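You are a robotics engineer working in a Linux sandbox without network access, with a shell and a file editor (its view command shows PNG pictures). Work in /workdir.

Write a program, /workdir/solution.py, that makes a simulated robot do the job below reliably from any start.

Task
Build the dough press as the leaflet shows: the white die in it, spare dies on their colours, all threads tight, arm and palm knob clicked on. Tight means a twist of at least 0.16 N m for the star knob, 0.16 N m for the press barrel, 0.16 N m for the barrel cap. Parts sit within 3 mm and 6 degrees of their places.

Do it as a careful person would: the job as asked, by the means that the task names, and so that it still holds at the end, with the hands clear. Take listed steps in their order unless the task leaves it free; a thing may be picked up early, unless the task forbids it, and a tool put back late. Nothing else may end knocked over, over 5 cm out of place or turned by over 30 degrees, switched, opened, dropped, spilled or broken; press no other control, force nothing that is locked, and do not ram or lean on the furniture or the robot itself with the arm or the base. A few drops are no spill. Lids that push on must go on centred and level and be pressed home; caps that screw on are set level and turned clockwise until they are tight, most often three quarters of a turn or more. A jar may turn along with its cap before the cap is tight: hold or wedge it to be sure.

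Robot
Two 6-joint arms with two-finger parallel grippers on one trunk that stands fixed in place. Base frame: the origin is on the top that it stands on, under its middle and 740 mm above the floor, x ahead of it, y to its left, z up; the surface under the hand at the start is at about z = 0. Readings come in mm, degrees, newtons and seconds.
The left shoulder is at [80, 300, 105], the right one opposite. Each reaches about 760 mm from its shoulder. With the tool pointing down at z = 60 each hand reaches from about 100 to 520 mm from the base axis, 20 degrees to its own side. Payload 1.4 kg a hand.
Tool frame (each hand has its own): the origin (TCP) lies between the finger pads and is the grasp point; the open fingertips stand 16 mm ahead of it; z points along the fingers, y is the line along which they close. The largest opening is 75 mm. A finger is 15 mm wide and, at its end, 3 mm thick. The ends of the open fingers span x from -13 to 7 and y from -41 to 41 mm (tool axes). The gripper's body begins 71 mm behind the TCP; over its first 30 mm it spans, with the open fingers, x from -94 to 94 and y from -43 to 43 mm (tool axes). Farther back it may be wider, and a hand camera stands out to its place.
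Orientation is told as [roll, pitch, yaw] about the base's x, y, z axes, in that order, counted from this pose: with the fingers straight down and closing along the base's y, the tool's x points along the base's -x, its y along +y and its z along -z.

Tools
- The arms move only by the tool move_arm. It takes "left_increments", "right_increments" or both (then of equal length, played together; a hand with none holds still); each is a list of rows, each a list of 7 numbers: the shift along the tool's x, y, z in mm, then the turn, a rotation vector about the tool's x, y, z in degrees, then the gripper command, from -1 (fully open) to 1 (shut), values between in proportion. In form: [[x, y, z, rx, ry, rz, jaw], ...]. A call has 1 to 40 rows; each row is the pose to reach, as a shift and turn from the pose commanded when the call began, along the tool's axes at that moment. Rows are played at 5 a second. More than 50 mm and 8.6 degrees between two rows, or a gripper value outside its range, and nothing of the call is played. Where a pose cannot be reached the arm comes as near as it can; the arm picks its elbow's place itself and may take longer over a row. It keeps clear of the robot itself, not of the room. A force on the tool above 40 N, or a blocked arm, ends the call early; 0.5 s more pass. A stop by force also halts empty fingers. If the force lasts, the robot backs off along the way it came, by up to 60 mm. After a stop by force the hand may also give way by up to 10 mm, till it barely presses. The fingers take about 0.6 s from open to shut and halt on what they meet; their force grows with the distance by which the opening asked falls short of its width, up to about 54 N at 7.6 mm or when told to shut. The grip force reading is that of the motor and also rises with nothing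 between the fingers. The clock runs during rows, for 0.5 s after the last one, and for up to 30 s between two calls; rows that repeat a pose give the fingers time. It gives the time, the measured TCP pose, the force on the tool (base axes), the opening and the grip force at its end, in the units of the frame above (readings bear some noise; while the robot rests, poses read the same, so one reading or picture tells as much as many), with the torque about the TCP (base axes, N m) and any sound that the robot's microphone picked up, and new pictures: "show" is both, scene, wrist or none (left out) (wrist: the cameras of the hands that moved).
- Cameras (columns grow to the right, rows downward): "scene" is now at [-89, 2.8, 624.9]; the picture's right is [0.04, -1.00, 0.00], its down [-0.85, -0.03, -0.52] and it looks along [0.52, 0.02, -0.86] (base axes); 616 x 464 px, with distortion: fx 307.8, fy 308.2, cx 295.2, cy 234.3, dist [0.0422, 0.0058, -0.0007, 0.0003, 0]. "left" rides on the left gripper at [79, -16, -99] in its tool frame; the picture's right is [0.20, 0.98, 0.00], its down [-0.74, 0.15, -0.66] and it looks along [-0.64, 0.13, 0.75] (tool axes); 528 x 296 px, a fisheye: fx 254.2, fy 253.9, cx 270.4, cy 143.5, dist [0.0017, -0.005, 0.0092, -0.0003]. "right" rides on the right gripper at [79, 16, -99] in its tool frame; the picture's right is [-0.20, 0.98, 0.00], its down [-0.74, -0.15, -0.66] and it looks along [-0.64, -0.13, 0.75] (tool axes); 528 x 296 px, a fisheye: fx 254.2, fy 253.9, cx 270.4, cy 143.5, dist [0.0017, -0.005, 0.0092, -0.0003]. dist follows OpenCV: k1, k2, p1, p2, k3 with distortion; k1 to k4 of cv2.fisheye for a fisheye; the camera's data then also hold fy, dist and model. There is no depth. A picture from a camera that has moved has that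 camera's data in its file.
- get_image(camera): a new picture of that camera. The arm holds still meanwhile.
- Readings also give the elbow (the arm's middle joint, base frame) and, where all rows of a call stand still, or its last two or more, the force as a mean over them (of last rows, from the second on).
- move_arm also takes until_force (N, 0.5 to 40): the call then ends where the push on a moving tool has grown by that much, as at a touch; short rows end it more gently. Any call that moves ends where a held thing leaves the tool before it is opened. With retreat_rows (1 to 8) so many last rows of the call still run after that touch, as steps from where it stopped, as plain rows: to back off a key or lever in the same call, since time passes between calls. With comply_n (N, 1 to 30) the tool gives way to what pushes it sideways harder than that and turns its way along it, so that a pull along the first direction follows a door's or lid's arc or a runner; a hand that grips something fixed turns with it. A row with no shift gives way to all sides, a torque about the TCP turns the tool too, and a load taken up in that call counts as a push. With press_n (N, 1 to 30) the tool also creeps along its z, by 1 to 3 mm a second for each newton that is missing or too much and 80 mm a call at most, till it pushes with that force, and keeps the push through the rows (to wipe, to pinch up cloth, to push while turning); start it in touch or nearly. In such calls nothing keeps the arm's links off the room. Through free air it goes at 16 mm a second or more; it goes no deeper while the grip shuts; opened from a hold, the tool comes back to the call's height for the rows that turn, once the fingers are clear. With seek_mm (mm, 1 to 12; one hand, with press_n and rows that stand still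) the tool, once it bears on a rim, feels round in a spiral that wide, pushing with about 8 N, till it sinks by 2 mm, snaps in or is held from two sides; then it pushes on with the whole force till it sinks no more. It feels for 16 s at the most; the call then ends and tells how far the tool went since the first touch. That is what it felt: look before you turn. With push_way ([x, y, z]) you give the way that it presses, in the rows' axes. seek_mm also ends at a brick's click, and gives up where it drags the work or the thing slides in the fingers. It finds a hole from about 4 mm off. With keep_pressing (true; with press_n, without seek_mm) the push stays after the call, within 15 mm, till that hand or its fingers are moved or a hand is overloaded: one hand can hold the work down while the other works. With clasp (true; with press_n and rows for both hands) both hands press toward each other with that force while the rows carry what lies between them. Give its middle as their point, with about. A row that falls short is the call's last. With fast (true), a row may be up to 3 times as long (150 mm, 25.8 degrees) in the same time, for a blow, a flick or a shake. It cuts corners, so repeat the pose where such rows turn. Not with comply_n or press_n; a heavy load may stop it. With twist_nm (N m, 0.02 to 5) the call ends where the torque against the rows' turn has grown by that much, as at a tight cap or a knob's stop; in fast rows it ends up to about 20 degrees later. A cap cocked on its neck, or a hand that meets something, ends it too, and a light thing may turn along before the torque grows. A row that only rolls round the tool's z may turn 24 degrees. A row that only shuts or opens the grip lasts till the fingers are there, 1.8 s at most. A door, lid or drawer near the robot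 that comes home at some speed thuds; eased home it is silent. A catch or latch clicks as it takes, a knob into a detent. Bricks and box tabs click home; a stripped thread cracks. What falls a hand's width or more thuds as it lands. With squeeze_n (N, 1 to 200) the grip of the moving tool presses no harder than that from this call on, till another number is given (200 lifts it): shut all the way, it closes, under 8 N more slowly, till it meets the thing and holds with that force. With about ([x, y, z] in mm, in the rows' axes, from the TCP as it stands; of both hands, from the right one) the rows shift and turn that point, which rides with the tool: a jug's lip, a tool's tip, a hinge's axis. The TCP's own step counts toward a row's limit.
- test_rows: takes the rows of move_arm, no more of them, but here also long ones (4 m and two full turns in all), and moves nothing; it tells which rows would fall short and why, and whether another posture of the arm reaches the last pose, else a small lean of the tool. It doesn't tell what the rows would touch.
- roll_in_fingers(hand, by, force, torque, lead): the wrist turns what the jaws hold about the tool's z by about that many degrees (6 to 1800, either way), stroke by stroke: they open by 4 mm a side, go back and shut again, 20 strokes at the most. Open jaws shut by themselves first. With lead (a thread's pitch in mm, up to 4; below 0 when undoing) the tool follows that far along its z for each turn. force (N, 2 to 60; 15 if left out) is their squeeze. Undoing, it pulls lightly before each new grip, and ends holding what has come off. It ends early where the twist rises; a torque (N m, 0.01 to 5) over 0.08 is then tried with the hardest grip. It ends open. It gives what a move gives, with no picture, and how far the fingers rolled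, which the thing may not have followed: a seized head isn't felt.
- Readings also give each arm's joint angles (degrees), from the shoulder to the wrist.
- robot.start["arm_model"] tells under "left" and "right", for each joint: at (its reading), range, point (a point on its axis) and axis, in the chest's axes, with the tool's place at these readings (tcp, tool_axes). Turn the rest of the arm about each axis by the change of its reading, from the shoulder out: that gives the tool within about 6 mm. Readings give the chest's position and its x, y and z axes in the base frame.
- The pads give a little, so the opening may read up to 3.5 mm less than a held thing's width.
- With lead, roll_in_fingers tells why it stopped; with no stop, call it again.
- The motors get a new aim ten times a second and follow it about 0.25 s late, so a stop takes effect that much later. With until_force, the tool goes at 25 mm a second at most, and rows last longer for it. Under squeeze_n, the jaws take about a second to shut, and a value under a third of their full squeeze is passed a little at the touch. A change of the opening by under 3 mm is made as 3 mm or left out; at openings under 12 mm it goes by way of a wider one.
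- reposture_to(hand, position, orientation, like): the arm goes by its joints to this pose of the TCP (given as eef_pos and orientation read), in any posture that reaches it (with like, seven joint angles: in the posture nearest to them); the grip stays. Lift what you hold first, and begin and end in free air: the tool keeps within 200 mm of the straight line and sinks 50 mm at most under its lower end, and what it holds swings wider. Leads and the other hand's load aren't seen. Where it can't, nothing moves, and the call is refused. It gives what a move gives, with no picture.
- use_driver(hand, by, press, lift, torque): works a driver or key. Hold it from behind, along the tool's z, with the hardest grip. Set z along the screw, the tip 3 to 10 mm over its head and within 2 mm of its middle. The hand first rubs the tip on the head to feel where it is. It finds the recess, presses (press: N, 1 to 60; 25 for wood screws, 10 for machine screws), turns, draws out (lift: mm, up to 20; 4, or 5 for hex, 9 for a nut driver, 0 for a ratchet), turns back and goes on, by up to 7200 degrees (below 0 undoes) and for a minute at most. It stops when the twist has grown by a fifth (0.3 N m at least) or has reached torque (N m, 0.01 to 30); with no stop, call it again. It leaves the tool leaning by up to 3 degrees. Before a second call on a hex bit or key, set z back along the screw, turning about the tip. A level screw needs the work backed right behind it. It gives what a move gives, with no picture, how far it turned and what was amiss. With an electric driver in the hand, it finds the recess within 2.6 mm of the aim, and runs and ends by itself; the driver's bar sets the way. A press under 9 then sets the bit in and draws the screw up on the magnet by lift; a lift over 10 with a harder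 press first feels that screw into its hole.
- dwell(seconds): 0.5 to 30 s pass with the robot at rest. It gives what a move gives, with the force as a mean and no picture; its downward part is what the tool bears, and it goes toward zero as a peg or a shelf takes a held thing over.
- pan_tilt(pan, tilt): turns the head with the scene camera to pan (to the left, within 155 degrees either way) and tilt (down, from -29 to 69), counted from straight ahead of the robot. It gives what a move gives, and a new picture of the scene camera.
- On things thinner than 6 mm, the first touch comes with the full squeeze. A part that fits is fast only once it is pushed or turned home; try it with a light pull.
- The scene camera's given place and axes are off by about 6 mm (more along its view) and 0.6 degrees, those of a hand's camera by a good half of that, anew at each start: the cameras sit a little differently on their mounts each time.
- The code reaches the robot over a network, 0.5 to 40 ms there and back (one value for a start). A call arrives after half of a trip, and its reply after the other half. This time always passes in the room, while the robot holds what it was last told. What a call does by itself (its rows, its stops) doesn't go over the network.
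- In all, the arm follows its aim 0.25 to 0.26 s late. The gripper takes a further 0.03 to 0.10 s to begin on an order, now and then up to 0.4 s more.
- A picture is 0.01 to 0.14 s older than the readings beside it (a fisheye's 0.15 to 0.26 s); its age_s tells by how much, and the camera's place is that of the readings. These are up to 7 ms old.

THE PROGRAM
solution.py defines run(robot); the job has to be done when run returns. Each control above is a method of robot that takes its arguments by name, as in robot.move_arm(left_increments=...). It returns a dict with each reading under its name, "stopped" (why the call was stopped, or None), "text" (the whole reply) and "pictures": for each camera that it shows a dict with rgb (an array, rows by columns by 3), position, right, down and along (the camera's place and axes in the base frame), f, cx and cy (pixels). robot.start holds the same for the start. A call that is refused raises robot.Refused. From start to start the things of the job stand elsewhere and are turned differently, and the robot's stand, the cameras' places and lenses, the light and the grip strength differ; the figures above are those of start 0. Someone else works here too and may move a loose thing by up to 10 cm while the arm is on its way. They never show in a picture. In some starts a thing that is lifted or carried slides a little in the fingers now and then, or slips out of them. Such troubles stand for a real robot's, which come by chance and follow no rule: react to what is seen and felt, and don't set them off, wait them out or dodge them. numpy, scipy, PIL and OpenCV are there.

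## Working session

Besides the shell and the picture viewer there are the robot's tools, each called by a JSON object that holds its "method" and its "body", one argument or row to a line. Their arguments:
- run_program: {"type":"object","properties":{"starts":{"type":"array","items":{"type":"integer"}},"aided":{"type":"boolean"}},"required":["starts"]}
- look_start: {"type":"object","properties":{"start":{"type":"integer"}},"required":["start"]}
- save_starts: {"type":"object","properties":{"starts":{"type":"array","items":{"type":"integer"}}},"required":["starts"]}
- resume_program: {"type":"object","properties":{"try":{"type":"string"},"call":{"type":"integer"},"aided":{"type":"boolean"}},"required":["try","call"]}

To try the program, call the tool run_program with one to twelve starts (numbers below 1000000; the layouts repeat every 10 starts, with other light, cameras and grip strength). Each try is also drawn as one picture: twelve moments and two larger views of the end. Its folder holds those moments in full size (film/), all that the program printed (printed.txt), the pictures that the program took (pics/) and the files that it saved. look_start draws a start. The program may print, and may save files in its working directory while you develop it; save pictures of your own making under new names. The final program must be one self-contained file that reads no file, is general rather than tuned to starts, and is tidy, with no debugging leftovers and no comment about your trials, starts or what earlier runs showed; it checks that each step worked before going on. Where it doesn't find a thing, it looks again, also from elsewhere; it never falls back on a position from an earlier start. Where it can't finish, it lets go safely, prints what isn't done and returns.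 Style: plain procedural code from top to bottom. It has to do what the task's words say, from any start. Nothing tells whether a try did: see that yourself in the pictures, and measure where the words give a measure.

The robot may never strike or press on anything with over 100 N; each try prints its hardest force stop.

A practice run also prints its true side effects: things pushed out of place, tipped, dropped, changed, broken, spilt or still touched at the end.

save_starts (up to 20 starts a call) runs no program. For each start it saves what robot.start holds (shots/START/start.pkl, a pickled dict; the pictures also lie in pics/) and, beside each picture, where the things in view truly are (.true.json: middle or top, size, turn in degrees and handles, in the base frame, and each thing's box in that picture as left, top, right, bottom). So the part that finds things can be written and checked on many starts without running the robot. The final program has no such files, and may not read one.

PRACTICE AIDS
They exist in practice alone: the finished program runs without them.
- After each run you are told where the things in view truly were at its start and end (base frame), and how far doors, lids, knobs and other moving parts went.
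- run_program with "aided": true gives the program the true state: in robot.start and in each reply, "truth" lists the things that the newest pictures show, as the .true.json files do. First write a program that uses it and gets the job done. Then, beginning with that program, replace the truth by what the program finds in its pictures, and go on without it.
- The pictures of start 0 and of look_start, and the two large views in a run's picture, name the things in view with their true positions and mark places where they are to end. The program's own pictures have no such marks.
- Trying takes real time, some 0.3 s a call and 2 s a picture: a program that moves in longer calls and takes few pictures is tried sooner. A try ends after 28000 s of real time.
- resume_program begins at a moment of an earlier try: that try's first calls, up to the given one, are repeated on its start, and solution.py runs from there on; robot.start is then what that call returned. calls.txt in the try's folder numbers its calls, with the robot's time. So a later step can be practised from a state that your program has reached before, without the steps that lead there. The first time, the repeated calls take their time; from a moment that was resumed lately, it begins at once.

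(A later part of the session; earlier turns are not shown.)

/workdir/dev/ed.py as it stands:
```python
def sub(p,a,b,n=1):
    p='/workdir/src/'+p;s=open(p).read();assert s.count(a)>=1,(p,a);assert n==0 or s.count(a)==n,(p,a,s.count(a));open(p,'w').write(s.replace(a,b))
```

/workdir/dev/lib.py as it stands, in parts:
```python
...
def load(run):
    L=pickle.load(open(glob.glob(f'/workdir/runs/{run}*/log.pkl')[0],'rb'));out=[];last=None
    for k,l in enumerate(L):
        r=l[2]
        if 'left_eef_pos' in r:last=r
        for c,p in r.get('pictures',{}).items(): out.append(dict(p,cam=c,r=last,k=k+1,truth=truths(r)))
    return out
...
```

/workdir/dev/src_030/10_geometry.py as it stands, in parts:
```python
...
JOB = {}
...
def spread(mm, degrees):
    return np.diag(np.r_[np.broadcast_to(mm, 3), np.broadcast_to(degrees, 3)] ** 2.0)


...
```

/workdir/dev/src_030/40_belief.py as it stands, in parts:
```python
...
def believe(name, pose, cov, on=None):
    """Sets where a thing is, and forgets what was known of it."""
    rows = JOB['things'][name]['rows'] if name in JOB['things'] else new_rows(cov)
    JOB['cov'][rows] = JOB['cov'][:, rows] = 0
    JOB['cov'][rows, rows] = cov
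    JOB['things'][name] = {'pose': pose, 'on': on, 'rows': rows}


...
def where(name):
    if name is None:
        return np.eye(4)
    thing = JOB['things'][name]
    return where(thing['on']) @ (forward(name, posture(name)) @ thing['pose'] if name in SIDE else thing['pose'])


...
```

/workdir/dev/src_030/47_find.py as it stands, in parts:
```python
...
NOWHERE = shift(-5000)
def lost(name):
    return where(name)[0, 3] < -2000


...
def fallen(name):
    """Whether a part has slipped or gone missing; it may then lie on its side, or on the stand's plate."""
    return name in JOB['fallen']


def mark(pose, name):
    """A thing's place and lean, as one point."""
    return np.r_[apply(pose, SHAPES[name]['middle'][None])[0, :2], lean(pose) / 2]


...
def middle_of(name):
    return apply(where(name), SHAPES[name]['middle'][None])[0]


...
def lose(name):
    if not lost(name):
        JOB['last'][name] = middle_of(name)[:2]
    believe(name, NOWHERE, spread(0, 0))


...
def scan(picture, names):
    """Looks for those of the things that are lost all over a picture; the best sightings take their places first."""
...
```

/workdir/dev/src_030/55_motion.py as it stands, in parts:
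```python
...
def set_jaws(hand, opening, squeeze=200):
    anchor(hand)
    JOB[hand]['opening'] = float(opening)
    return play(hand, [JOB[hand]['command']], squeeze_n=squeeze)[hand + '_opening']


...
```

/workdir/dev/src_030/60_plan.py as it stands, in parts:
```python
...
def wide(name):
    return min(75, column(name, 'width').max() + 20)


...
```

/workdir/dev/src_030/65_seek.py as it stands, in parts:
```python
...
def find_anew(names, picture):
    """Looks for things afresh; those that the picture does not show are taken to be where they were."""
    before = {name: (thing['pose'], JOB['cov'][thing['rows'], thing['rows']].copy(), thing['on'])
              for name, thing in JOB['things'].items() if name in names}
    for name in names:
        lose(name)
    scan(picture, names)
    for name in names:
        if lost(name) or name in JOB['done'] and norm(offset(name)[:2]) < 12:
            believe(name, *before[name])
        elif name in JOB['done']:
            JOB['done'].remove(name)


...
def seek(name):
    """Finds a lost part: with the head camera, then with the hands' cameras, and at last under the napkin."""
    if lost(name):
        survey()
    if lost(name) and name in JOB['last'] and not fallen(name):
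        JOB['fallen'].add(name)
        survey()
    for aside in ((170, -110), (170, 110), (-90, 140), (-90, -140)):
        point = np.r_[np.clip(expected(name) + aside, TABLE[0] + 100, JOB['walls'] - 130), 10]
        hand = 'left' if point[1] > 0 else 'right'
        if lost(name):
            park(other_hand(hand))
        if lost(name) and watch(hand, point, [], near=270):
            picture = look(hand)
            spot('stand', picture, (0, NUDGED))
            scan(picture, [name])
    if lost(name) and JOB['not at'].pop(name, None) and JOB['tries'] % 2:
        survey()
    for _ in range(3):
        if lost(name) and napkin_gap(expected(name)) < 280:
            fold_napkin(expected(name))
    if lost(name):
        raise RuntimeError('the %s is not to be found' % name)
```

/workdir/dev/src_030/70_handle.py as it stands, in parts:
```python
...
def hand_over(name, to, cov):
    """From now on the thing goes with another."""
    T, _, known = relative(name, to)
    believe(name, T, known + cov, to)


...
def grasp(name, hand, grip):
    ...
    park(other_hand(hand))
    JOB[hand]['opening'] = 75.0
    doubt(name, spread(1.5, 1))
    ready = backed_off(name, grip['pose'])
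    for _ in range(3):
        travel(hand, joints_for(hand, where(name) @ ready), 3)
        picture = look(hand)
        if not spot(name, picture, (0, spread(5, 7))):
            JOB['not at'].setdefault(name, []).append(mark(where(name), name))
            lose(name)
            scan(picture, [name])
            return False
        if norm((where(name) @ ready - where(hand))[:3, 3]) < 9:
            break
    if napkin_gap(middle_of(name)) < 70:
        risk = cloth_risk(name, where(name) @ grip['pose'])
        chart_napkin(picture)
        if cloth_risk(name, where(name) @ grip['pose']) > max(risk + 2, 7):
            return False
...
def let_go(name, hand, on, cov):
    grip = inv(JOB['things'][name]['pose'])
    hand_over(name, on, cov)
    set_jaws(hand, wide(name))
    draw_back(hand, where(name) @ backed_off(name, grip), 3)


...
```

View /tmp/a.png

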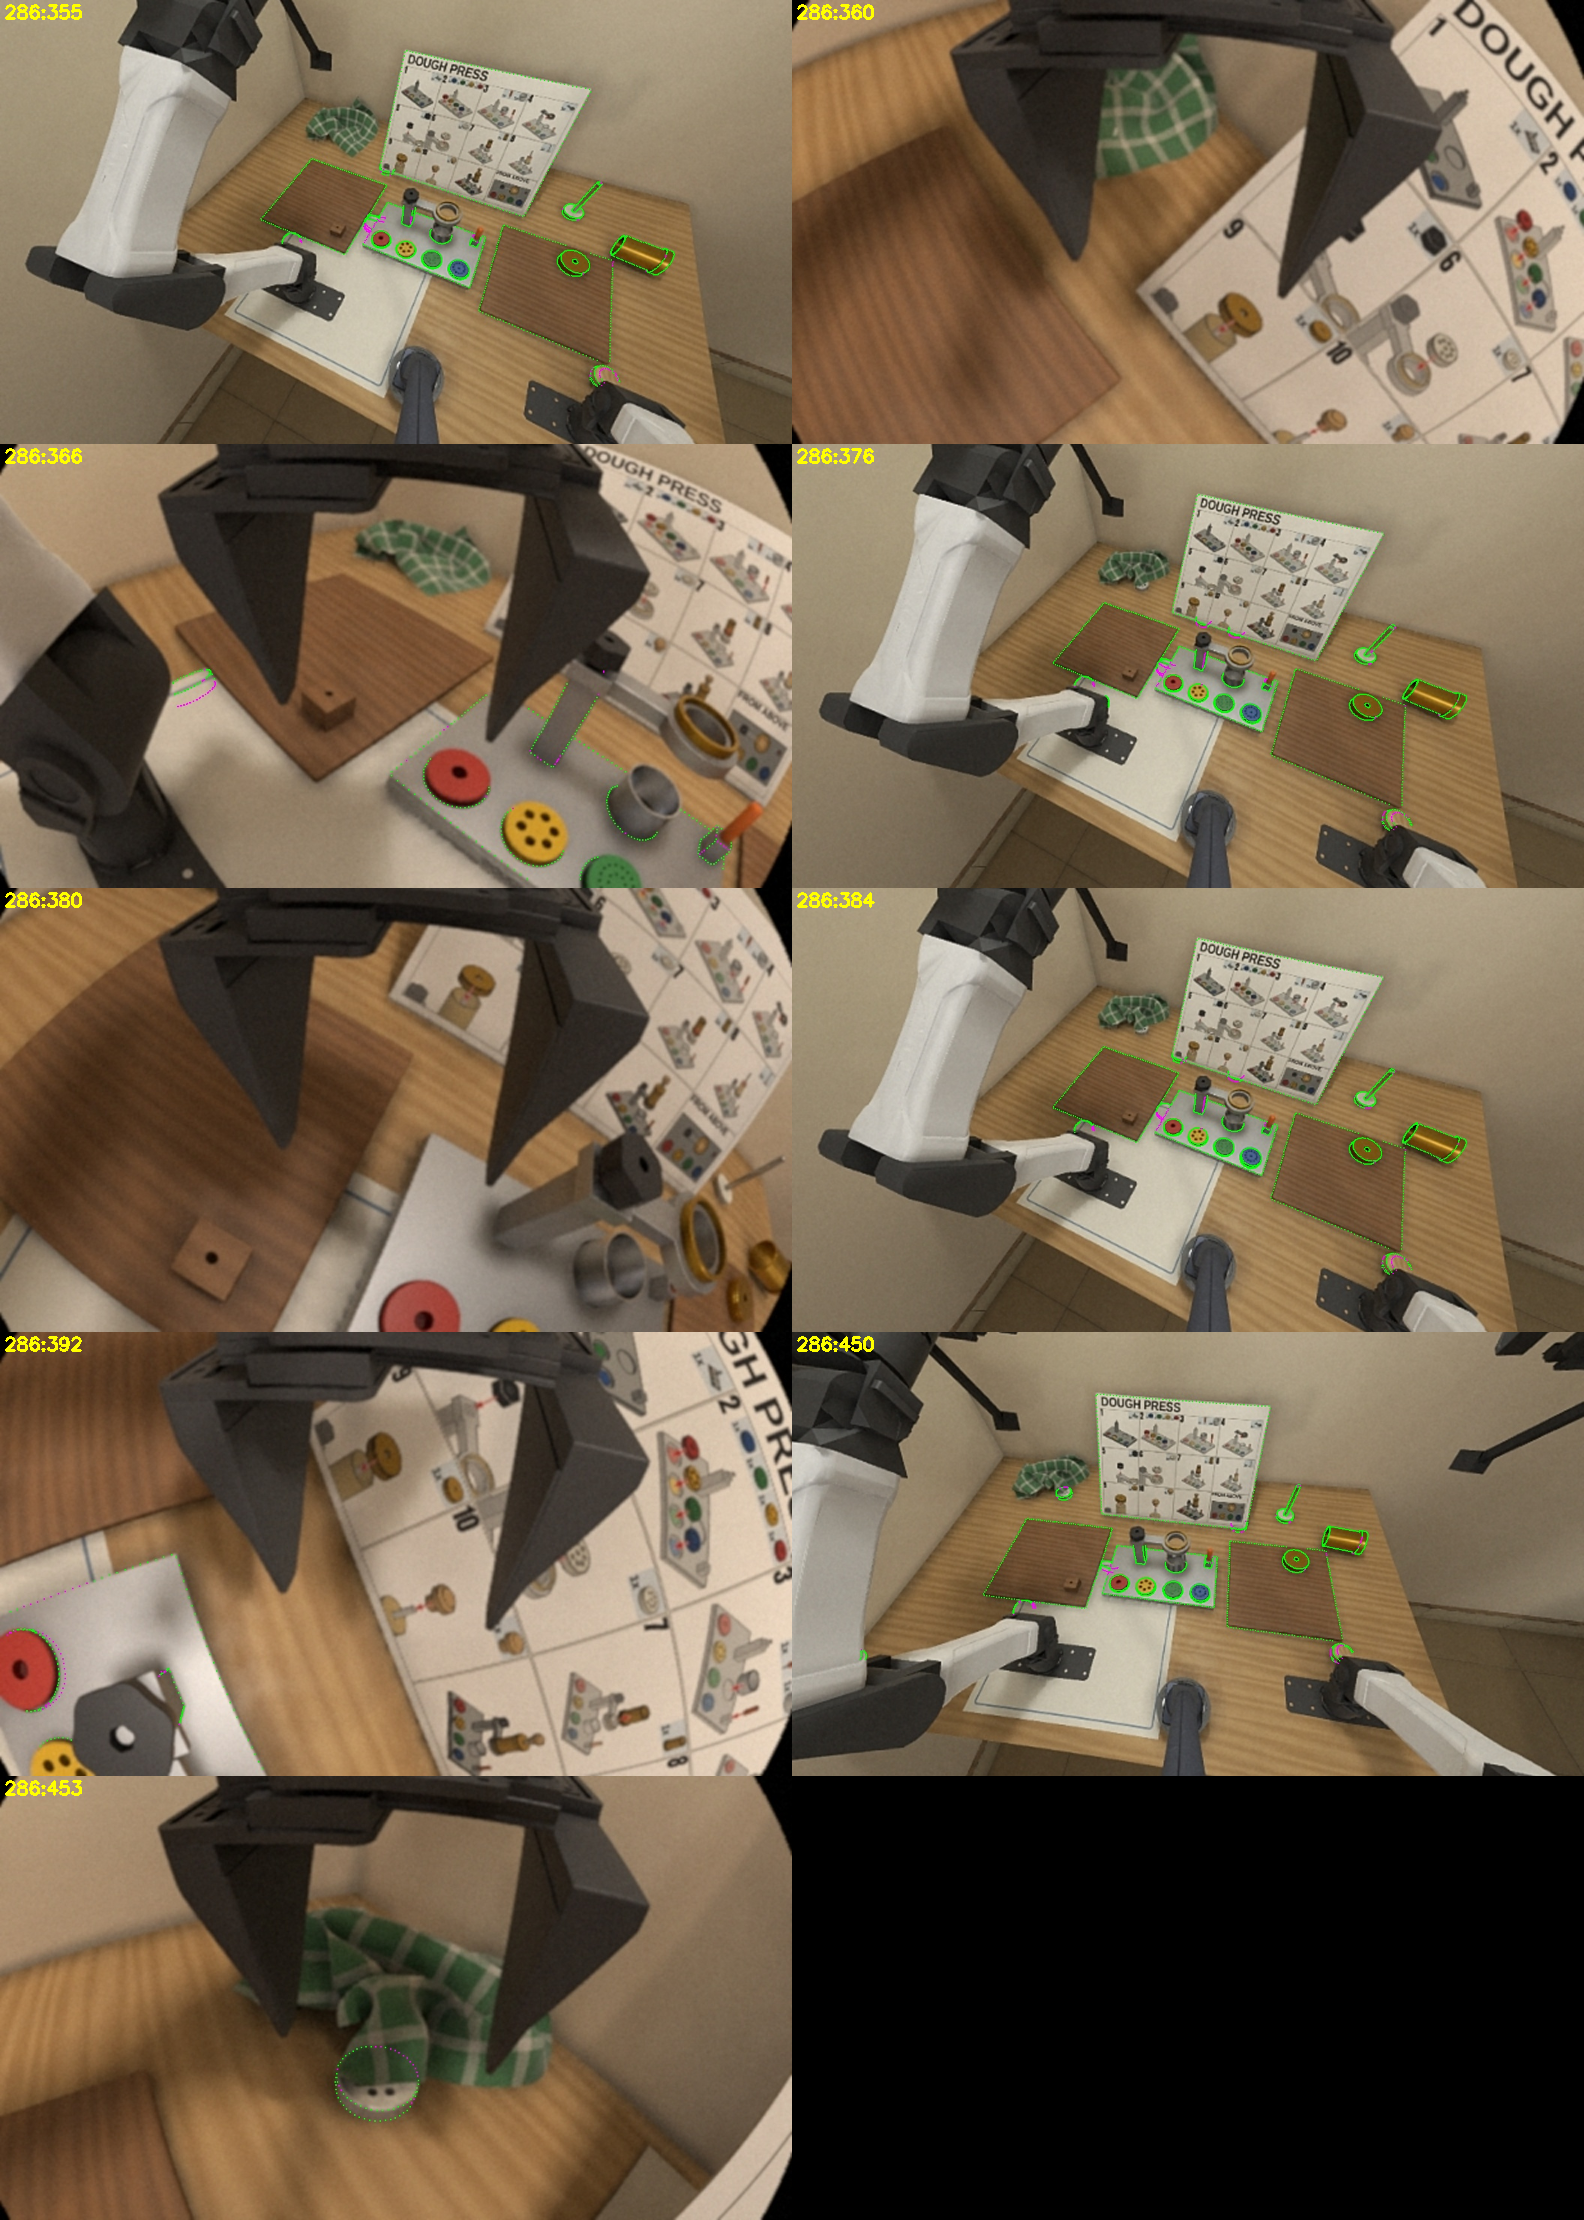

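```bash
cd /workdir; sed -n 1,224p src/47_find.py
```

```text
# ---------------------------------------------------------------- finding things
# A tint is log(red / green), log(blue / green) and log(brightness), less those of the table's wood.

def dots(r, z, x=0.0, y=0.0, count=8):
    a = np.arange(count) * 2 * np.pi / count
    return np.c_[x + r * np.cos(a), y + r * np.sin(a), np.full(count, z)]


TINTS = {'red': ((0.68, 0.18, -0.38), (0.14, 0.13, 0.4)), 'yellow': ((0.07, -0.83, -0.35), (0.1, 0.26, 0.5)),
         'green': ((-0.76, -0.19, -0.45), (0.15, 0.12, 0.4)), 'blue': ((-0.58, 0.78, -0.38), (0.14, 0.13, 0.4)),
         'white': ((-0.17, 0.28, 0.28), (0.06, 0.08, 0.3)), 'orange': ((0.44, -0.44, -0.35), (0.11, 0.18, 0.4)),
         'steel': ((-0.18, 0.29, -0.25), (0.07, 0.09, 0.4)), 'black': ((-0.16, 0.29, -0.85), (0.08, 0.12, 0.3)),
         'brass': ((0.15, -0.95, -0.55), (0.15, 0.3, 0.7)), 'neck': ((0.02, -0.25, -0.4), (0.1, 0.3, 0.45)),
         'wood': ((0.03, 0.0, -0.15), (0.07, 0.09, 0.4)), 'pale wood': ((-0.03, 0.03, 0.15), (0.05, 0.07, 0.35)),
         'dark wood': ((0.085, 0.02, -0.36), (0.035, 0.07, 0.22)), 'napkin': ((-0.36, 0.06, -0.5), (0.11, 0.11, 0.65))}
PATCHES = {**{name: {name[:-4]: np.r_[dots(18, 12), dots(8, 12, count=4)]} for name in [*POCKETS, 'white die']},
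           'stand': {'white': np.array([(x, y, 16) for x in (-122, -80, -20, 70, 122) for y in (-5, 62)]),
                     **{name[:-4]: dots(8, 12, x, POCKET_ROW, 3) for name, x in POCKETS.items()}},
           'leaflet': {'white': np.array([(134 * f - 96, y, 265 * f) for f in (0.03, 0.3, 0.6, 0.9) for y in (-203, -60, 100, 203)])},
           **dict.fromkeys(['left board', 'right board'], {'dark wood': outline(corners(112, 112), 8, gap=40)[:, :3]}),
           'cleaning pin': {'orange': line((0, 0, 26), (0, 0, 60), gap=5)[:, :3]}, 'drip cup': {'steel': np.r_[dots(16, 33), dots(6, 33, count=3)]},
           'press arm': {'white': np.array([(x, y, 11) for x in (-11, 20, 34, 48) for y in (-5, 5)]), 'neck': dots(24, 19, 90)},
           'star knob': {'black': dots(11, 19)}, 'barrel': {'brass': np.r_[dots(22, 6, count=6), dots(20, 43, count=5), dots(20, 78, count=6)]},
           'plunger': {'white': dots(16, 6), 'steel': line((0, 0, 25), (0, 0, 110), gap=10)[:, :3]},
           'barrel cap': {'brass': np.r_[dots(25, 14), dots(14, 16, count=4)]},
           'palm knob': {'pale wood': np.r_[dots(13, 30), dots(4, 33, count=3)]}}
RESTS = {'cleaning pin': (0, 90), 'star knob': (0, 90), 'barrel': (0, 93), 'plunger': (0, 100), 'palm knob': (0, 65, 90)}
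FIXTURES = ('stand', 'leaflet', 'left board', 'right board')
ON_THE_LEFT = ('left board', *POCKETS, 'white die', 'cleaning pin', 'drip cup')
TABLE = np.array([[-70.0, -540.0], [660.0, 730.0]])
NOWHERE = shift(-5000)


def lost(name):
    return where(name)[0, 3] < -2000


def support(x, y):
    """The height of the surface at a place, and how far the nearest edge of a board or of the stand's plate is."""
    stand, *boards = ((abs(apply(inv(where(name)), np.stack([x, y, 0 * x], -1))[..., :2]) - half).max(-1)
                      for name, half in (('stand', (134, 74)), ('left board', 125), ('right board', 125)))
    return np.where(stand < 0, PLATE_TOP, 8.0 * (np.min(boards, 0) < 0)), abs(np.array([stand, *boards])).min(0)


def ground(picture, but=()):
    """For every third pixel, the point of the table behind it, and whether no arm or known thing but these is in the way."""
    eye = where(picture['camera'])
    if 'rays' not in picture:
        pixels = np.stack(np.meshgrid(*(np.arange(1.0, n, 3) for n in picture['level'].shape[::-1])), -1)
        lens = np.array([[picture['f'], 0, picture['cx']], [0, picture['fy'], picture['cy']], [0, 0, 1]])
        model = cv2.fisheye if picture['model'] == 'fisheye' else cv2
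        rays = model.undistortPoints(pixels.reshape(-1, 1, 2), lens, np.array(picture['dist'], float))[:, 0]
        picture['rays'] = np.c_[rays, np.ones(len(rays))], in_frame(picture, pixels)
    rays, usable = picture['rays']
    points = rays * ((eye[2, 3] - 9) / np.maximum(-rays @ eye[2, :3], 1e-3))[:, None]
    placed = apply(eye, points)
    free = usable.ravel() & (abs(placed[:, :2] - TABLE.mean(0)) < (TABLE[1] - TABLE[0]) / 2 + 300).all(1)
    free[free] = ~shaded(np.zeros(3), points[free], *picture['arms'])
    free[free] = unhidden(points[free], covers(eye, but))
    return placed.reshape(*usable.shape, 3), free.reshape(usable.shape)


def tints_of(picture, but=()):
    """Each pixel's tint, and whether it may show a thing that is not yet known."""
    points, free = ground(picture, but)
    logs = np.log(picture['smooth'] + 6) @ np.array([[1, -1, 0], [0, -1, 1], [1 / 3] * 3], np.float32).T
    bare = free & (abs(points[..., :2] - (300, 50)) < (260, 500)).all(-1)
    if bare.sum() > 1500 and not but:
        on_board = support(*points[bare][:, :2].T)[0][:, None] > 0
        JOB['wood'][picture['camera']] = np.median(logs[1::3, 1::3][bare] - on_board * TINTS['dark wood'][0], 0)
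    free = cv2.resize(free.astype(np.float32), None, fx=3, fy=3)
    return logs - JOB['wood'].get(picture['camera'], (0.26, -0.43, 4.67)), np.pad(free, (0, 2))[:logs.shape[0], :logs.shape[1]]


def likeness(tints, colour):
    """How like a colour each pixel is, and how unlike the table."""
    own, table = (1 / (1 + (((tints - TINTS[c][0]) / TINTS[c][1]) ** 2).sum(-1) ** 2 / 16) for c in (colour, 'wood'))
    return own if 'wood' in colour else own * own / (own + table)


def colour_merit(name, picture, maps, free, poses):
    """How well the thing's colours are seen where these poses put them, and how little of the first is seen around."""
    def share(values, points):
        at = np.round(project(picture, points)).astype(int)
        u, v = np.clip(at[..., 0], 0, free.shape[1] - 1), np.clip(at[..., 1], 0, free.shape[0] - 1)
        weights = free[v, u] * (points[..., 2] > 0)
        return (values[v, u] * weights).sum(-1) / np.maximum(weights.sum(-1), 0.6 * weights.shape[-1])

    T, form, patches = inv(where(picture['camera'])) @ poses, SHAPES[name], PATCHES[name]
    inner = np.mean([share(maps[colour], apply(T, points)) for colour, points in patches.items()], 0)
    if name in FIXTURES:
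        halo = apply(T, (form['edges'][::len(form['edges']) // 20, :3] - form['middle']) * 1.12 + form['middle'])
    else:
        halo = apply(T, next(iter(patches.values())).mean(0)[None]) + dots(min(form['size'], 50) + 8, 0, count=12)
    return inner, share(maps[next(iter(patches))], halo) * (name != 'stand')


def fallen(name):
    """Whether a part has slipped or gone missing; it may then lie on its side, or on the stand's plate."""
    return name in JOB['fallen']


def mark(pose, name):
    """A thing's place and lean, as one point."""
    return np.r_[apply(pose, SHAPES[name]['middle'][None])[0, :2], lean(pose) / 2]


def resting_poses(name, lying):
    """The ways in which a thing may stand, and perhaps lie, its middle over the origin."""
    form, poses = SHAPES[name], []
    for tilt in RESTS.get(name, (0,)) if lying else (0,):
        T = turn('y', tilt) @ shift(*-form['middle'])
        T = shift(z=-apply(T, form['edges'][:, :3])[:, 2].min()) @ T if tilt else shift(*-form['middle'][:2])
        headings = (np.arange(-135, -44, 7.5) if name == 'stand' else np.arange(-16, 17, 8) if name in FIXTURES
                    else np.arange(0, 360, 15) if tilt or name == 'press arm' else [0])
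        poses += list(turn('z', np.array(headings)) @ T)
    return np.array(poses)


def leaning_poses(name, pose):
    """A guessed pose, and those in which the part would lean if an edge is under it."""
    centre, rim = apply(pose, SHAPES[name]['middle'][None])[0], dots(min(SHAPES[name]['size'], 26), 0, count=24)
    downhill = -support(*(centre + rim)[:, :2].T)[0] @ rim
    if name in (*FIXTURES, 'cleaning pin') or lean(pose) or norm(downhill) < 1:
        return [pose]
    axes = shift(*centre) @ turn('z', angle(downhill[1], downhill[0]))
    return axes @ turn('y', np.arange(0, 700 / SHAPES[name]['size'], 14)) @ inv(axes) @ pose


def resting_doubt(name, pose):
    """How far from a guessed pose a thing may lie; at a board's edge it may lean."""
    middle, size = SHAPES[name]['middle'], SHAPES[name]['size']
    centre = apply(pose, middle[None])[0]
    if name in FIXTURES:
        cov = spread((9, 9, 0.3), (0.15, 0.15, 3))
    else:
        leaning = support(*centre[:2])[1] < size
        heading = 18 if name == 'star knob' else 7
        cov = spread((4, 4, 3), (9, 9, heading)) if leaning else spread((4, 4, 0.7), (1.5, 1.5, heading))
    carry = adjoint(inv(pose) @ shift(*centre))
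    return carry @ cov @ carry.T


def come_to_rest(name, pose, eye):
    """Slides a seen pose along the line of sight till the thing rests, flat or leaning on a board's edge; gives its doubt too."""
    form = SHAPES[name]
    centre = apply(pose, form['middle'][None])[0]
    way, tilt = angle(pose[1, 2], pose[0, 2]), lean(pose)
    rest = min(RESTS.get(name, (0,)), key=lambda rest: abs(rest - tilt))
    level = turn('z', way) @ turn('y', rest - tilt) @ turn('z', -way) @ shift(*-centre) @ pose
    ways, tilts = np.meshgrid(np.arange(0, 360, 10), np.arange(0, 33, 1.5))
    tries = turn('z', ways) @ turn('y', tilts) @ turn('z', -ways) @ level
    points = apply(tries, form['edges'][::2, :3]) - (0, 0, form['edges'][:, 2].min())
    for _ in range(3):
        heights = (support(points[..., 0] + centre[0], points[..., 1] + centre[1])[0] - points[..., 2]).max(-1) + 0.01 * tilts
        heights[np.cumsum(heights > heights[0, 0] + 0.3, 0) > 0] = np.inf
        centre = centre + (centre - eye) * (heights.min() - centre[2]) / (centre - eye)[2]
    best = np.unravel_index(heights.argmin(), heights.shape)
    slant = min(7, 250 / form['size']) if support(*centre[:2])[1] < 9 else 3 if tilts[best] else 1
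    carry = adjoint(inv(tries[best]))
    return shift(*centre) @ tries[best], carry @ spread((50, 50, 0.5 + slant / 4), (slant, slant, 18)) @ carry.T


def clearance(points, but=()):
    """How far points are from the robot's feet and the known things that stand on the table or the boards."""
    gaps = distance(TRUNK['solids'], points)
    for name in known_things():
        if name not in (*but, *FLAT):
            gaps = np.minimum(gaps, distance(SHAPES[name]['solids'], apply(inv(where(name)), points)))
    return gaps


def middle_of(name):
    return apply(where(name), SHAPES[name]['middle'][None])[0]


def expected(name):
    """Where a lost thing is looked for first: where it last was, or else on its side of the stand."""
    if name in JOB['last'] or name == 'stand':
        return JOB['last'].get(name, TABLE.mean(0))
    return middle_of('stand')[:2] + ((280, 0) if name == 'leaflet' else (20, 290 if name in ON_THE_LEFT else -290))


def lose(name):
    if not lost(name):
        JOB['last'][name] = middle_of(name)[:2]
    believe(name, NOWHERE, spread(0, 0))


def sightings(name, picture, tints, free):
    """Fits of a lost thing at the places where its colours are, each with its merit."""
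    form, eye, under = SHAPES[name], where(picture['camera']), ['stand'] * fallen(name)
    rests = resting_poses(name, name == 'barrel' or fallen(name))
    maps = {colour: likeness(tints, colour) for colour in PATCHES[name]}
    if name == 'palm knob':
        grey = picture['channels'][..., 0] + 6
        around = cv2.medianBlur(np.minimum(grey, 255).astype(np.uint8), 31 if picture['camera'] == 'scene camera' else 81)
        maps['pale wood'] *= np.clip((grey / around - 1.02) / 0.1, 0, 1)
    low, high = expected(name) + [[-170], [170]] if name in FIXTURES else TABLE
    gap = 10 if name in FIXTURES else 5
    x, y = (a.ravel() for a in np.mgrid[low[0]:high[0]:gap, low[1]:high[1]:gap])
    places = shift(x, y, support(x, y)[0] * (name not in FIXTURES))
    if name not in FIXTURES:
        glow = cv2.dilate(cv2.blur(next(iter(maps.values())) * free, (3, 3)), np.ones((21, 21)))
        patch = apply(rests, next(iter(PATCHES[name].values()))).mean(1)
        at = project(picture, apply(inv(eye), places[:, None, :3, 3] + patch[::2]))
        at = np.clip(at, 0, np.array(free.shape[::-1]) - 1).astype(int)
        places = places[(glow[at[..., 1], at[..., 0]].max(1) > 0.25) & (clearance(places[:, :3, 3] + (0, 0, 4), under) > 8)]
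    if not len(places):
        return []
    merits = np.array([np.subtract(*colour_merit(name, picture, maps, free, places @ rest)) for rest in rests])
    least, found = max(0.12, 0.4 * merits.max()), []
    for _ in range(3 if name in FIXTURES else 10 if fallen(name) else 6):
        if merits.max() < least:
            break
        around = norm((places - places[merits.max(0).argmax()])[:, :2, 3], axis=1) < max(25, 0.45 * form['size'])
        here, merits = merits * around, merits * ~around
        likely = np.flatnonzero(here.max(1) >= here.max() * (0.75 if lean(rests[-1]) else 1))
        for i, guess in [(i, guess) for k, i in zip(likely, here[likely].argmax(1)) for guess in leaning_poses(name, places[i] @ rests[k])]:
            believe(name, guess, resting_doubt(name, guess))
            seen = match(name, picture, 0)
            if seen:
                inner, outer = colour_merit(name, picture, maps, free, eye @ seen['pose'])
                whole = unhidden(apply(seen['pose'], edge_points(form, seen['pose'])), [(form, seen['pose'], -0.15)]) @ form['edges'][:, 7]
```

```bash
cd /workdir/dev; python3 - <<'EOF'
from ed import sub
sub('../src/47_find.py', '''def lose(name):
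    if not lost(name):
        JOB['last'][name] = middle_of(name)[:2]
    believe(name, NOWHERE, spread(0, 0))
''', '''def lose(name):
    if not lost(name):
        JOB['last'][name] = middle_of(name)[:2]
    believe(name, NOWHERE, spread(0, 0))


def dismiss(name):
    """Gives up a sighting that may have been false."""
    JOB['not at'].setdefault(name, []).append(mark(where(name), name))
    believe(name, NOWHERE, spread(0, 0))
''')
sub('../src/70_handle.py', """            JOB['not at'].setdefault(name, []).append(mark(where(name), name))
            lose(name)
""", """            dismiss(name)
""")
sub('../src/70_handle.py', """    hand_over(name, on, cov)
    set_jaws(hand, wide(name))
""", """    hand_over(name, on, cov)
    JOB['last'][name] = middle_of(name)[:2]
    set_jaws(hand, wide(name))
""")
sub('../src/60_plan.py', """    JOB['fallen'].add(name)
    lose(name)
""", """    JOB['fallen'].add(name)
    dismiss(name)
""")
sub('../src/65_seek.py', """    for name in names:
        lose(name)
    scan(picture, names)
""", """    last = dict(JOB['last'])
    for name in names:
        lose(name)
    scan(picture, names)
    JOB['last'] = last
""")
sub('../src/65_seek.py', """    if lost(name) and name in JOB['last'] and not fallen(name):
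""", """    if lost(name) and not fallen(name) and (name in JOB['last'] or name in JOB['not at'] or JOB['tries']):
""")
EOF
cat sim.py | head -70; cat r13.py; ls; ls ../shots | head -50
```

```text
"""dry run of solution.py (dev build) with a simple kinematic world and oracle vision (finds crashes / logic errors): sim.py layout"""
import sys,pickle,os,numpy as np
i=int(sys.argv[1]);SV,ST,LTS=pickle.load(open('/tmp/ds.pkl','rb'));L=LTS[i]
R=pickle.load(open(f'/workdir/shots/{i}/start.pkl','rb'));os.makedirs(f'/tmp/dry{i}',exist_ok=True);os.chdir(f'/tmp/dry{i}')
src=open('/workdir/solution.py').read()
G={};exec(compile(src,'solution.py','exec'),G)
for k in 'shift turn twist untwist inv norm apply forward inverse DOWN SHAPES STEPS SIDE JOB LAG spread angle lean true_pose GRIPS PITCHES Rotation'.split(): globals()[k]=G[k]
HEAD={1:-123,2:-170,3:-46,4:73,5:12,6:79,7:45,8:-66,9:120};W={}
L.setdefault('white die',dict(centre=[553,441,6],yaw=0,size=[46,46,12]));L.setdefault('green die',dict(centre=[521,532,6],yaw=0,size=[46,46,12]));L.setdefault('leaflet',dict(centre=[560,100,0],yaw=-90))
for n,t in L.items():
    if n in SHAPES:
        P=true_pose(n,t)
        if n=='cleaning pin':P=shift(*t['centre'][:2],8.5)
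        if n=='barrel' and t.get('tilt',0)>45:P=shift(*t['centre'])@turn('z',HEAD[i])@turn('y',93)@shift(z=-42.5)
        W[n]=P
seat=lambda n:W[STEPS[n][0]]@STEPS[n][1]
class Robot:
    class Refused(Exception): pass
    def __init__(s):
        s.r=dict(R);s.start=dict(R);s.T={};s.q={};s.held={};s.left={};s.cam={};s.eye=G['given_pose'](R['pictures']['scene']);s.sp=R['pictures']['scene'];s.text=''
        for h in SIDE:
            a,b,c=R[h+'_orientation'];s.T[h]=shift(*R[h+'_eef_pos'])@turn('z',c)@turn('y',b)@turn('x',a)@DOWN;s.q[h]=inverse(h,s.T[h]);s.cam[h]=inv(s.T[h])@G['given_pose'](R['pictures'][h])
    def tool(s,h): return forward(h,s.q[h]+G['bend_terms'](h,s.q[h],inverse(h,s.T[h])-s.q[h])@G['BENDS'])
    def out(s,stopped=None,**k):
        for h in s.T: T=forward(h,s.q[h]);s.r[h+'_eef_pos']=T[:3,3].tolist();s.r[h+'_orientation']=Rotation.from_matrix((T@DOWN)[:3,:3]).as_euler('xyz',degrees=True).tolist()
        s.r.pop('pictures',0);t=s.text;s.text='';return dict(s.r,text=t,stopped=stopped,truth=[],**k)
    def move_arm(s,**k):
        stop=None
        for h in s.T:
            if h+'_increments' in k:
                w=np.array(k[h+'_increments']);T0=s.T[h];s.r['time']+=.2*len(w)+.5;s.r[h+'_wrist_torque']=[0,0,0.05]
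                st=untwist(inv(twist(np.r_[np.zeros((1,6)),w[:-1,:6]]))@twist(w[:,:6]));lim=3 if k.get('fast') else 1
                if norm(st[:,:3],axis=1).max()>50*lim or norm(st[:,3:],axis=1).max()>8.6*lim or abs(w[:,6]).max()>1: raise s.Refused('rows too long')
                for row in w:
                    s.T[h]=T0@twist(row[:6]);c=inverse(h,s.T[h]);before=s.tool(h);q0=s.q[h]
                    if h in s.held: c=c-G['lead_for'](h,s.q[h],0)
                    s.q[h]=np.clip(s.q[h],c-LAG,c+LAG)
                    if h in s.held:
                        n,g=s.held[h];d=inv(seat(n))@s.tool(h)@g;floor=0
                        if norm(d[:2,3])<12 and d[2,3]<30 and n in PITCHES:
                            s.left.setdefault(n,5.9);e=inv(before)@s.tool(h);r=angle(*(s.tool(h)@inv(before))[1::-1,0]);s.left[n]=s.left[n]+min(r,0)*PITCHES[n]/360;floor=max(s.left[n],0)
                            if s.left[n]<0:
                                s.r[h+'_wrist_torque']=[0,0,.6]
                                if 'twist_nm' in k: stop='the torque grew'
                        if norm(d[:2,3])<(40 if d[2,3]<0 else 12) and d[2,3]<floor and d[2,3]>-80 and (n,'near') in s.left:
                            if d[2,3]<-8 and STEPS[n][3]=='clicked': s.text='heard: snap'
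                            s.q[h]=s.q[h]+inverse(h,seat(n)@shift(z=floor)@inv(shift(*d[:3,3]))@d@inv(g))-inverse(h,s.tool(h))
                        if norm(d[:2,3])<5 and d[2,3]<20: s.left[n,'near']=1
                        W[n]=s.tool(h)@g
                        if stop: s.T[h]=forward(h,s.q[h]);break
                o=(1-w[-1,6])*37.5
                if o<1 and h not in s.held:
                    T=s.tool(h);c=[(norm(apply(inv(T)@W[n],np.array([g['pose']@[0,0,g['depth'],1]])[:,:3])[0]-(0,0,g['depth'])),n,g['width']) for n in GRIPS for g in GRIPS[n]];d,n,wd=min(c)
                    if d<8: s.held[h]=(n,inv(T)@W[n]);s.r[h+'_opening']=wd-1
                    else: s.r[h+'_opening']=0
                elif o>1:
                    s.r[h+'_opening']=o
                    if h in s.held:
                        n,g=s.held.pop(h);d=inv(seat(n))@W[n];yaw=turn('z',angle(d[1,0],d[0,0]))
                        if norm(d[:2,3])<9: W[n]=seat(n)@yaw@shift(z=max(0,s.left.get(n,0)))
                        else: W[n]=shift(*W[n][:2,3],G['support'](*W[n][:2,3])[0][0])@turn('z',angle(W[n][1,0],W[n][0,0]))
        return s.out(stop)
    def reposture_to(s,hand,**k): s.T[hand]=forward(hand,s.q[hand]);s.r['time']+=1;return s.out()
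    def test_rows(s,**k): return {'text':'ok'}
    def pan_tilt(s,**k): s.r['time']+=1;return s.out(pictures={'scene':s.sp})
    def get_image(s,camera): return {'pictures':{camera:R['pictures'][camera]},'text':'','stopped':None}
rb=Robot()
def eye(c): return rb.eye if c=='scene camera' else rb.tool(c.split()[0])@rb.cam[c.split()[0]]
def match(name,picture,leeway):
    c=picture['camera'];T,_,cov=G['relative'](name,c);form=G['form_of'](name)
# can a part that lies anywhere be got? r13.py name
from r8 import *
import lib
from multiprocessing import Pool
name=sys.argv[1]
lib.act=lambda *a,**k:{'text':''};lib.park=lambda h:0
def one(a):
    x,y,h,tilt=a
    pic,T=loadv(256,628)
    for n in STEPS:
        if loose(n) and n!=name: believe(n,NOWHERE,spread(0,0))
    if name in JOB['done']:
        for n in list(STEPS)[list(STEPS).index(name):]:
            if n in JOB['done']: JOB['done'].remove(n);believe(n,NOWHERE,spread(0,0))
    R=resting_poses(name,True);R=R[abs(lean(R)-tilt)<3][0]
    P=shift(x,y,float(support(np.array([x]),np.array([y]))[0].ravel()[0]))@turn('z',h)@R
    believe(name,P,spread(1,1));t=time.time()
    try: hand,g,pl=plan(name);r='%s %d w%d %s'%(hand[0],angle(np.hypot(g['pose'][0,2],g['pose'][1,2]),-g['pose'][2,2]),g['width'],'-' if pl is None else 'stand' if lean(pl)<5 else 'lie')
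    except RuntimeError as e: r='NONE'
    return a,r,round(time.time()-t)
if __name__=='__main__':
    tilt=float(sys.argv[2]);A=[(x,y,h,tilt) for x,y in eval(sys.argv[3]) for h in eval(sys.argv[4])]
    pic,T=loadv(256,628);print(JOB['walls'],middle_of('plunger'),where('plunger')[:3,2])
    with Pool(2) as P:
        for r in P.imap(one,A): print(r)
an10.py
an11.py
an3.py
an3_005_start15.pkl
an3_005_start3.pkl
an4.py
an5.py
an6.py
an7.py
an8.py
an9.py
base.py
build.py
c1.py
c2.py
c3.py
c4.py
c5.py
crop.py
data.py
ds.py
ds2.py
e1.py
e2.py
e3.py
e4.py
e5.py
e6.py
e7.py
ed.py
ev2.py
ev3.py
ev4.py
f1.py
geo1.py
geo2.py
geo3.py
geo4.py
geo5.py
hb.py
hooks.py
lib.py
mont.py
nap.py
nap2.py
nap3.py
parts.py
q.py
r1.py
r10.py
r11.py
r12.py
r13.py
r14.py
r15.py
r16.py
r2.py
r3.py
r4.py
r5.py
r6.py
r7.py
r7b.py
r8.py
r9.py
s1.py
s2.py
s3.py
s4.py
sim.py
src_019
src_022
src_023
src_024
src_030
stand_fit.pkl
t1.py
t10.py
t11.py
t12.py
t13.py
t14.py
t15.py
t16.py
t2.py
t3.py
t4.py
t5.py
t6.py
t7.py
t8.py
t9.py
v.py
vis.py
vz.py
x1.py
x2.py
x3.py
x4.py
x5.py
x6.py
x7.py
x8.py
zm.py
zn.py
zoom.py
0
1
10
100
101
102
103
104
105
106
107
108
109
11
110
111
112
113
114
115
116
117
118
119
12
13
14
15
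16
17
18
19
2
3
4
5
6
7
8
9
```

```bash
cd /workdir/dev; python3 - <<'EOF'
import pickle
SV,ST,LTS=pickle.load(open('/tmp/ds.pkl','rb'))
names=sorted({n for L in (LTS.values() if isinstance(LTS,dict) else LTS) for n in L})
for n in names:
    print('%-14s'%n,' '.join('%4d,%4d%s'%(*LTS[i][n]['centre'][:2],'*' if LTS[i][n].get('tilt',0)>3 else ' ') if n in LTS[i] else '    -     ' for i in range(10)))
EOF
sed -n 70,120p sim.py; cat r8.py | head -30; cat lib.py
```

```text
barrel          245,-115   398,-435*  365, -61*  286,-414*  391,-122*   -8,-152*  461,-370*  448,-379*  298,-143*  201,-110*
barrel cap      194,-407   159,-403   377,-242   544,-305   203,-162   346,-414   384,-246    90,-145   131,-150*  426,  -8 
blue die        377, 312   508, 375   357, 679   325, 604   306, 479   270, 605   458, 578   369, 550   237, 564   573, 349 
cleaning pin    183, 297   183, 297   235, 472   233, 297   233, 297   183, 297   233, 297   183, 297   183, 297   233, 297 
drip cup        180, 439   417, 588   230, 613   309, 470   230, 439   514, 406   221, 596   464, 396   180, 439   380, 534 
green checked napkin     -          -          -          -          -          -       602, 498      -          -          -     
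green die       331, 491   274, 502   417, 593   593, 360   521, 532   371, 299   500, 358   298, 314   536, 373   395, 380 
leaflet         530, 125      -       586, 248      -          -       530,  98   580,  87      -       527,  95      -     
left board      260, 379   260, 379   311, 554   310, 379   310, 379   260, 379   310, 379   260, 379   260, 379   310, 379 
palm knob       170,-137    92, -57   427,-135   497,-195   500,-193   265,-374   149,-313   157,-317   372, -18   495,-372 
plunger         151,-258   368, -33   492, -34   222,-165   155,-258   170,-392   550,-234   206,-102   302,-404   205,-330 
press arm       333,-152   283,-128   434,  90*  337,-149   480,-382   336,-250   355, -98   355,-142   427,-177*  424,-163 
red die         363, 167   349, 378   435, 426*  412, 139   453, 400*  368, 199   356, 276   259, 484   413, 569   380, 262 
right board     256,-195   260,-206   310, -56   310,-206   319,-202   272,-204   310,-206   260,-206   281,-206   315,-206 
stand           238,  96   233,  76   282, 236   283,  92   285,  93   234,  90   295,  87   212,  98   225,  99   295,  87 
star knob       426,-310     1,-123   195, -32   198,-239   263,-404   207,-289   424,  -5   247,-309   420,-269*  138, -15 
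white die       462, 448   361, 187   414, 258   513, 376   422, 181   299, 308      -       340, 379   425, 395   484, 347 
yellow die      260, 379   260, 379   311, 554   310, 379   310, 379   260, 379   310, 379   260, 379   260, 379   310, 379 
    c=picture['camera'];T,_,cov=G['relative'](name,c);form=G['form_of'](name)
    if name in SIDE: true=inv(rb.cam[name])
    else: true=inv(eye(c))@W[name]
    if len(G['visible'](picture,form,T,[]))<12: return None
    I=np.diag([9,9,9,4,4,4.]);d=untwist(inv(T)@true)
    if name in STEPS and name!='press arm': true=true@turn('z',-angle(*(inv(T)@true)[1::-1,0]));I[5,5]=0;d=untwist(inv(T)@true)
    st=d@inv(2*cov+leeway+spread(.7,.5))@d
    return {'pose':true,'information':I,'pull':np.zeros(6),'match':.9 if st<20 else .2,'amount':50,'strain':st,'pixels':np.zeros((1,2)),'hits':np.ones(1)}
def scan(picture,names):
    for n in names:
        if G['lost'](n) and n in W: G['believe'](n,W[n],spread((50,50,.5),(1,1,10)));G['learn'](n,picture['camera'],inv(eye(picture['camera']))@W[n],np.eye(6)/4)
    if not G['lost']('cleaning pin') and G['lost']('holder'): G['believe']('holder',shift(*W['cleaning pin'][:2,3]),spread(0,0))
G['_match']=match;G['_scan']=scan;G['chart_napkin']=lambda p:0;G['chart_walls']=lambda p:JOB.update(walls=np.array([640,820 if i==2 else 690.]));G['flush_pics']=lambda:G['DEV'].update(pics=[])
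G['run'](rb)
print({n:(inv(seat(n))@W[n])[:3,3].round(1).tolist() for n in STEPS if norm((inv(seat(n))@W[n])[:3,3])>.5})
from lib import *
def loadv(s,n):
    J,r,p,T=pickle.load(open(sorted(glob.glob(f'/workdir/runs/*_start{s}'))[-1]+f'/v{n:03d}.pkl','rb'))
    JOB.clear();JOB.update({'fallen':set(),**J});JOB['reading']=r;JOB['tries']=0
    return {**prepare(p),'camera':p['camera'],'arms':p['arms']},T
def views(s,name,lo,hi,hand=True):
    out=[]
    for f in sorted(glob.glob(sorted(glob.glob(f'/workdir/runs/*_start{s}'))[-1]+'/v*.pkl')):
        n=int(f[-7:-4])
        if lo<=n<=hi:
            J,r,p,T=pickle.load(open(f,'rb'))
            if name in T and T[name]['n']==n and (p['camera']!='scene camera')==hand: out.append(n)
    return out
if __name__=='__main__':
    ims=[]
    for s,name,lo,hi in ((238,'star knob',55,186),(237,'plunger',120,146),(230,'star knob',95,106),(230,'star knob',344,350),(238,'palm knob',268,280),(238,'plunger',198,220)):
        for n in views(s,name,lo,hi)[:7]:
            pic,T=loadv(s,n);t=T[name];c=apply(inv(where(pic['camera'])),np.array([t['centre']],float));u=project(pic,c)[0]
            w=int(min(250,2.9*SHAPES[name]['size']*254/norm(c)))
            im=cv2.resize(cv2.getRectSubPix(np.ascontiguousarray(pic['rgb'][...,::-1]),(w,w),tuple(map(float,u))),(200,200),interpolation=cv2.INTER_CUBIC)[::-1,::-1].copy()
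            im=(255*(im/255.)**.7).astype(np.uint8);cv2.putText(im,'%d:%d t%d'%(s,n,t.get('tilt',0)),(3,15),0,.5,(0,0,255));ims.append(im)
    while len(ims)%8: ims.append(ims[0]*0)
    cv2.imwrite('/tmp/a.png',np.vstack([np.hstack(ims[k:k+8]) for k in range(0,len(ims),8)]))
import glob,pickle,sys,time,json,os
for _f in sorted(glob.glob('/workdir/src/*.py')): exec(compile(open(_f).read(),_f,'exec'))
from mont import mont
np.set_printoptions(precision=2,suppress=True,linewidth=200)
TRUE={'dough press stand':'stand','dough press leaflet':'leaflet','die board':'left board','press parts board':'right board','steel drip cup':'drip cup','press plunger':'plunger','press barrel':'barrel',**{c+' press die':c+' die' for c in('red','yellow','green','blue','white')}}
def truths(r): return {TRUE.get(t['name'],t['name']):t for t in r.get('truth',[])}
def true_pose(n,t):
    R=turn('z',t['yaw']+(90 if n=='leaflet' else 0));c=t['centre']
    if n in('stand','leaflet','left board','right board'): return shift(c[0],c[1],0)@R
    return shift(*c)@R@shift(-53.5*(n=='press arm'),0,-t['size'][2]/2)
def load(run):
    L=pickle.load(open(glob.glob(f'/workdir/runs/{run}*/log.pkl')[0],'rb'));out=[];last=None
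    for k,l in enumerate(L):
        r=l[2]
        if 'left_eef_pos' in r:last=r
        for c,p in r.get('pictures',{}).items(): out.append(dict(p,cam=c,r=last,k=k+1,truth=truths(r)))
    return out
def draw(pic,fits,k=2,flip=True):
    im=cv2.resize(np.ascontiguousarray(pic['rgb'][...,::-1]),None,fx=k,fy=k,interpolation=cv2.INTER_CUBIC)
    for f in filter(None,fits):
        for u,g in zip(f['pixels'],f['hits']):
            x,y=np.round((u+.5)*k-.5).astype(int)
            if x>=0 and y>=0: im[max(y-(k>2),0):y+1,max(x-(k>2),0):x+1]=(0,255,0) if g>.4 else (255,0,255)
    return im[::-1,::-1].copy() if pic['model']=='fisheye' and flip else im
def crop(pic,f,out=200,k=4,pad=8):
    im=draw(pic,[f],k,False);u=(f['pixels']+.5)*k;c=(u.max(0)+u.min(0))/2;w=int((u.max(0)-u.min(0)).max()+2*pad*k)
    im=cv2.resize(cv2.getRectSubPix(im,(w,w),tuple(map(float,c))),(out,out),interpolation=cv2.INTER_AREA)
    return im[::-1,::-1].copy() if pic['model']=='fisheye' else im
SURVEY=['006_start20']+[f'007_start2{k}' for k in range(1,6)]+[f'008_start2{k}' for k in range(6,10)]
def layout_truth(i):
    T={}
    for p in load(SURVEY[i]):
        for n,t in p['truth'].items(): T[n]=t
    return T
# the oldest survey pictures were taken in postures outside the IK's branch
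_posture,_arm_shade=posture,arm_shade
def odd(h): return abs(inverse(h,forward(h,JOB[h]['motors']))-JOB[h]['motors']).max()>1
def posture(h): return JOB[h]['motors'] if odd(h) else _posture(h)
def arm_shade(h,count):
    global inverse
    if not odd(h): return _arm_shade(h,count)
    keep,q=inverse,JOB[h]['motors'];inverse=lambda *a:q
    try: c,r=arm_balls(h,q,0)
    finally: inverse=keep
    return c[:count],r[:count]
```

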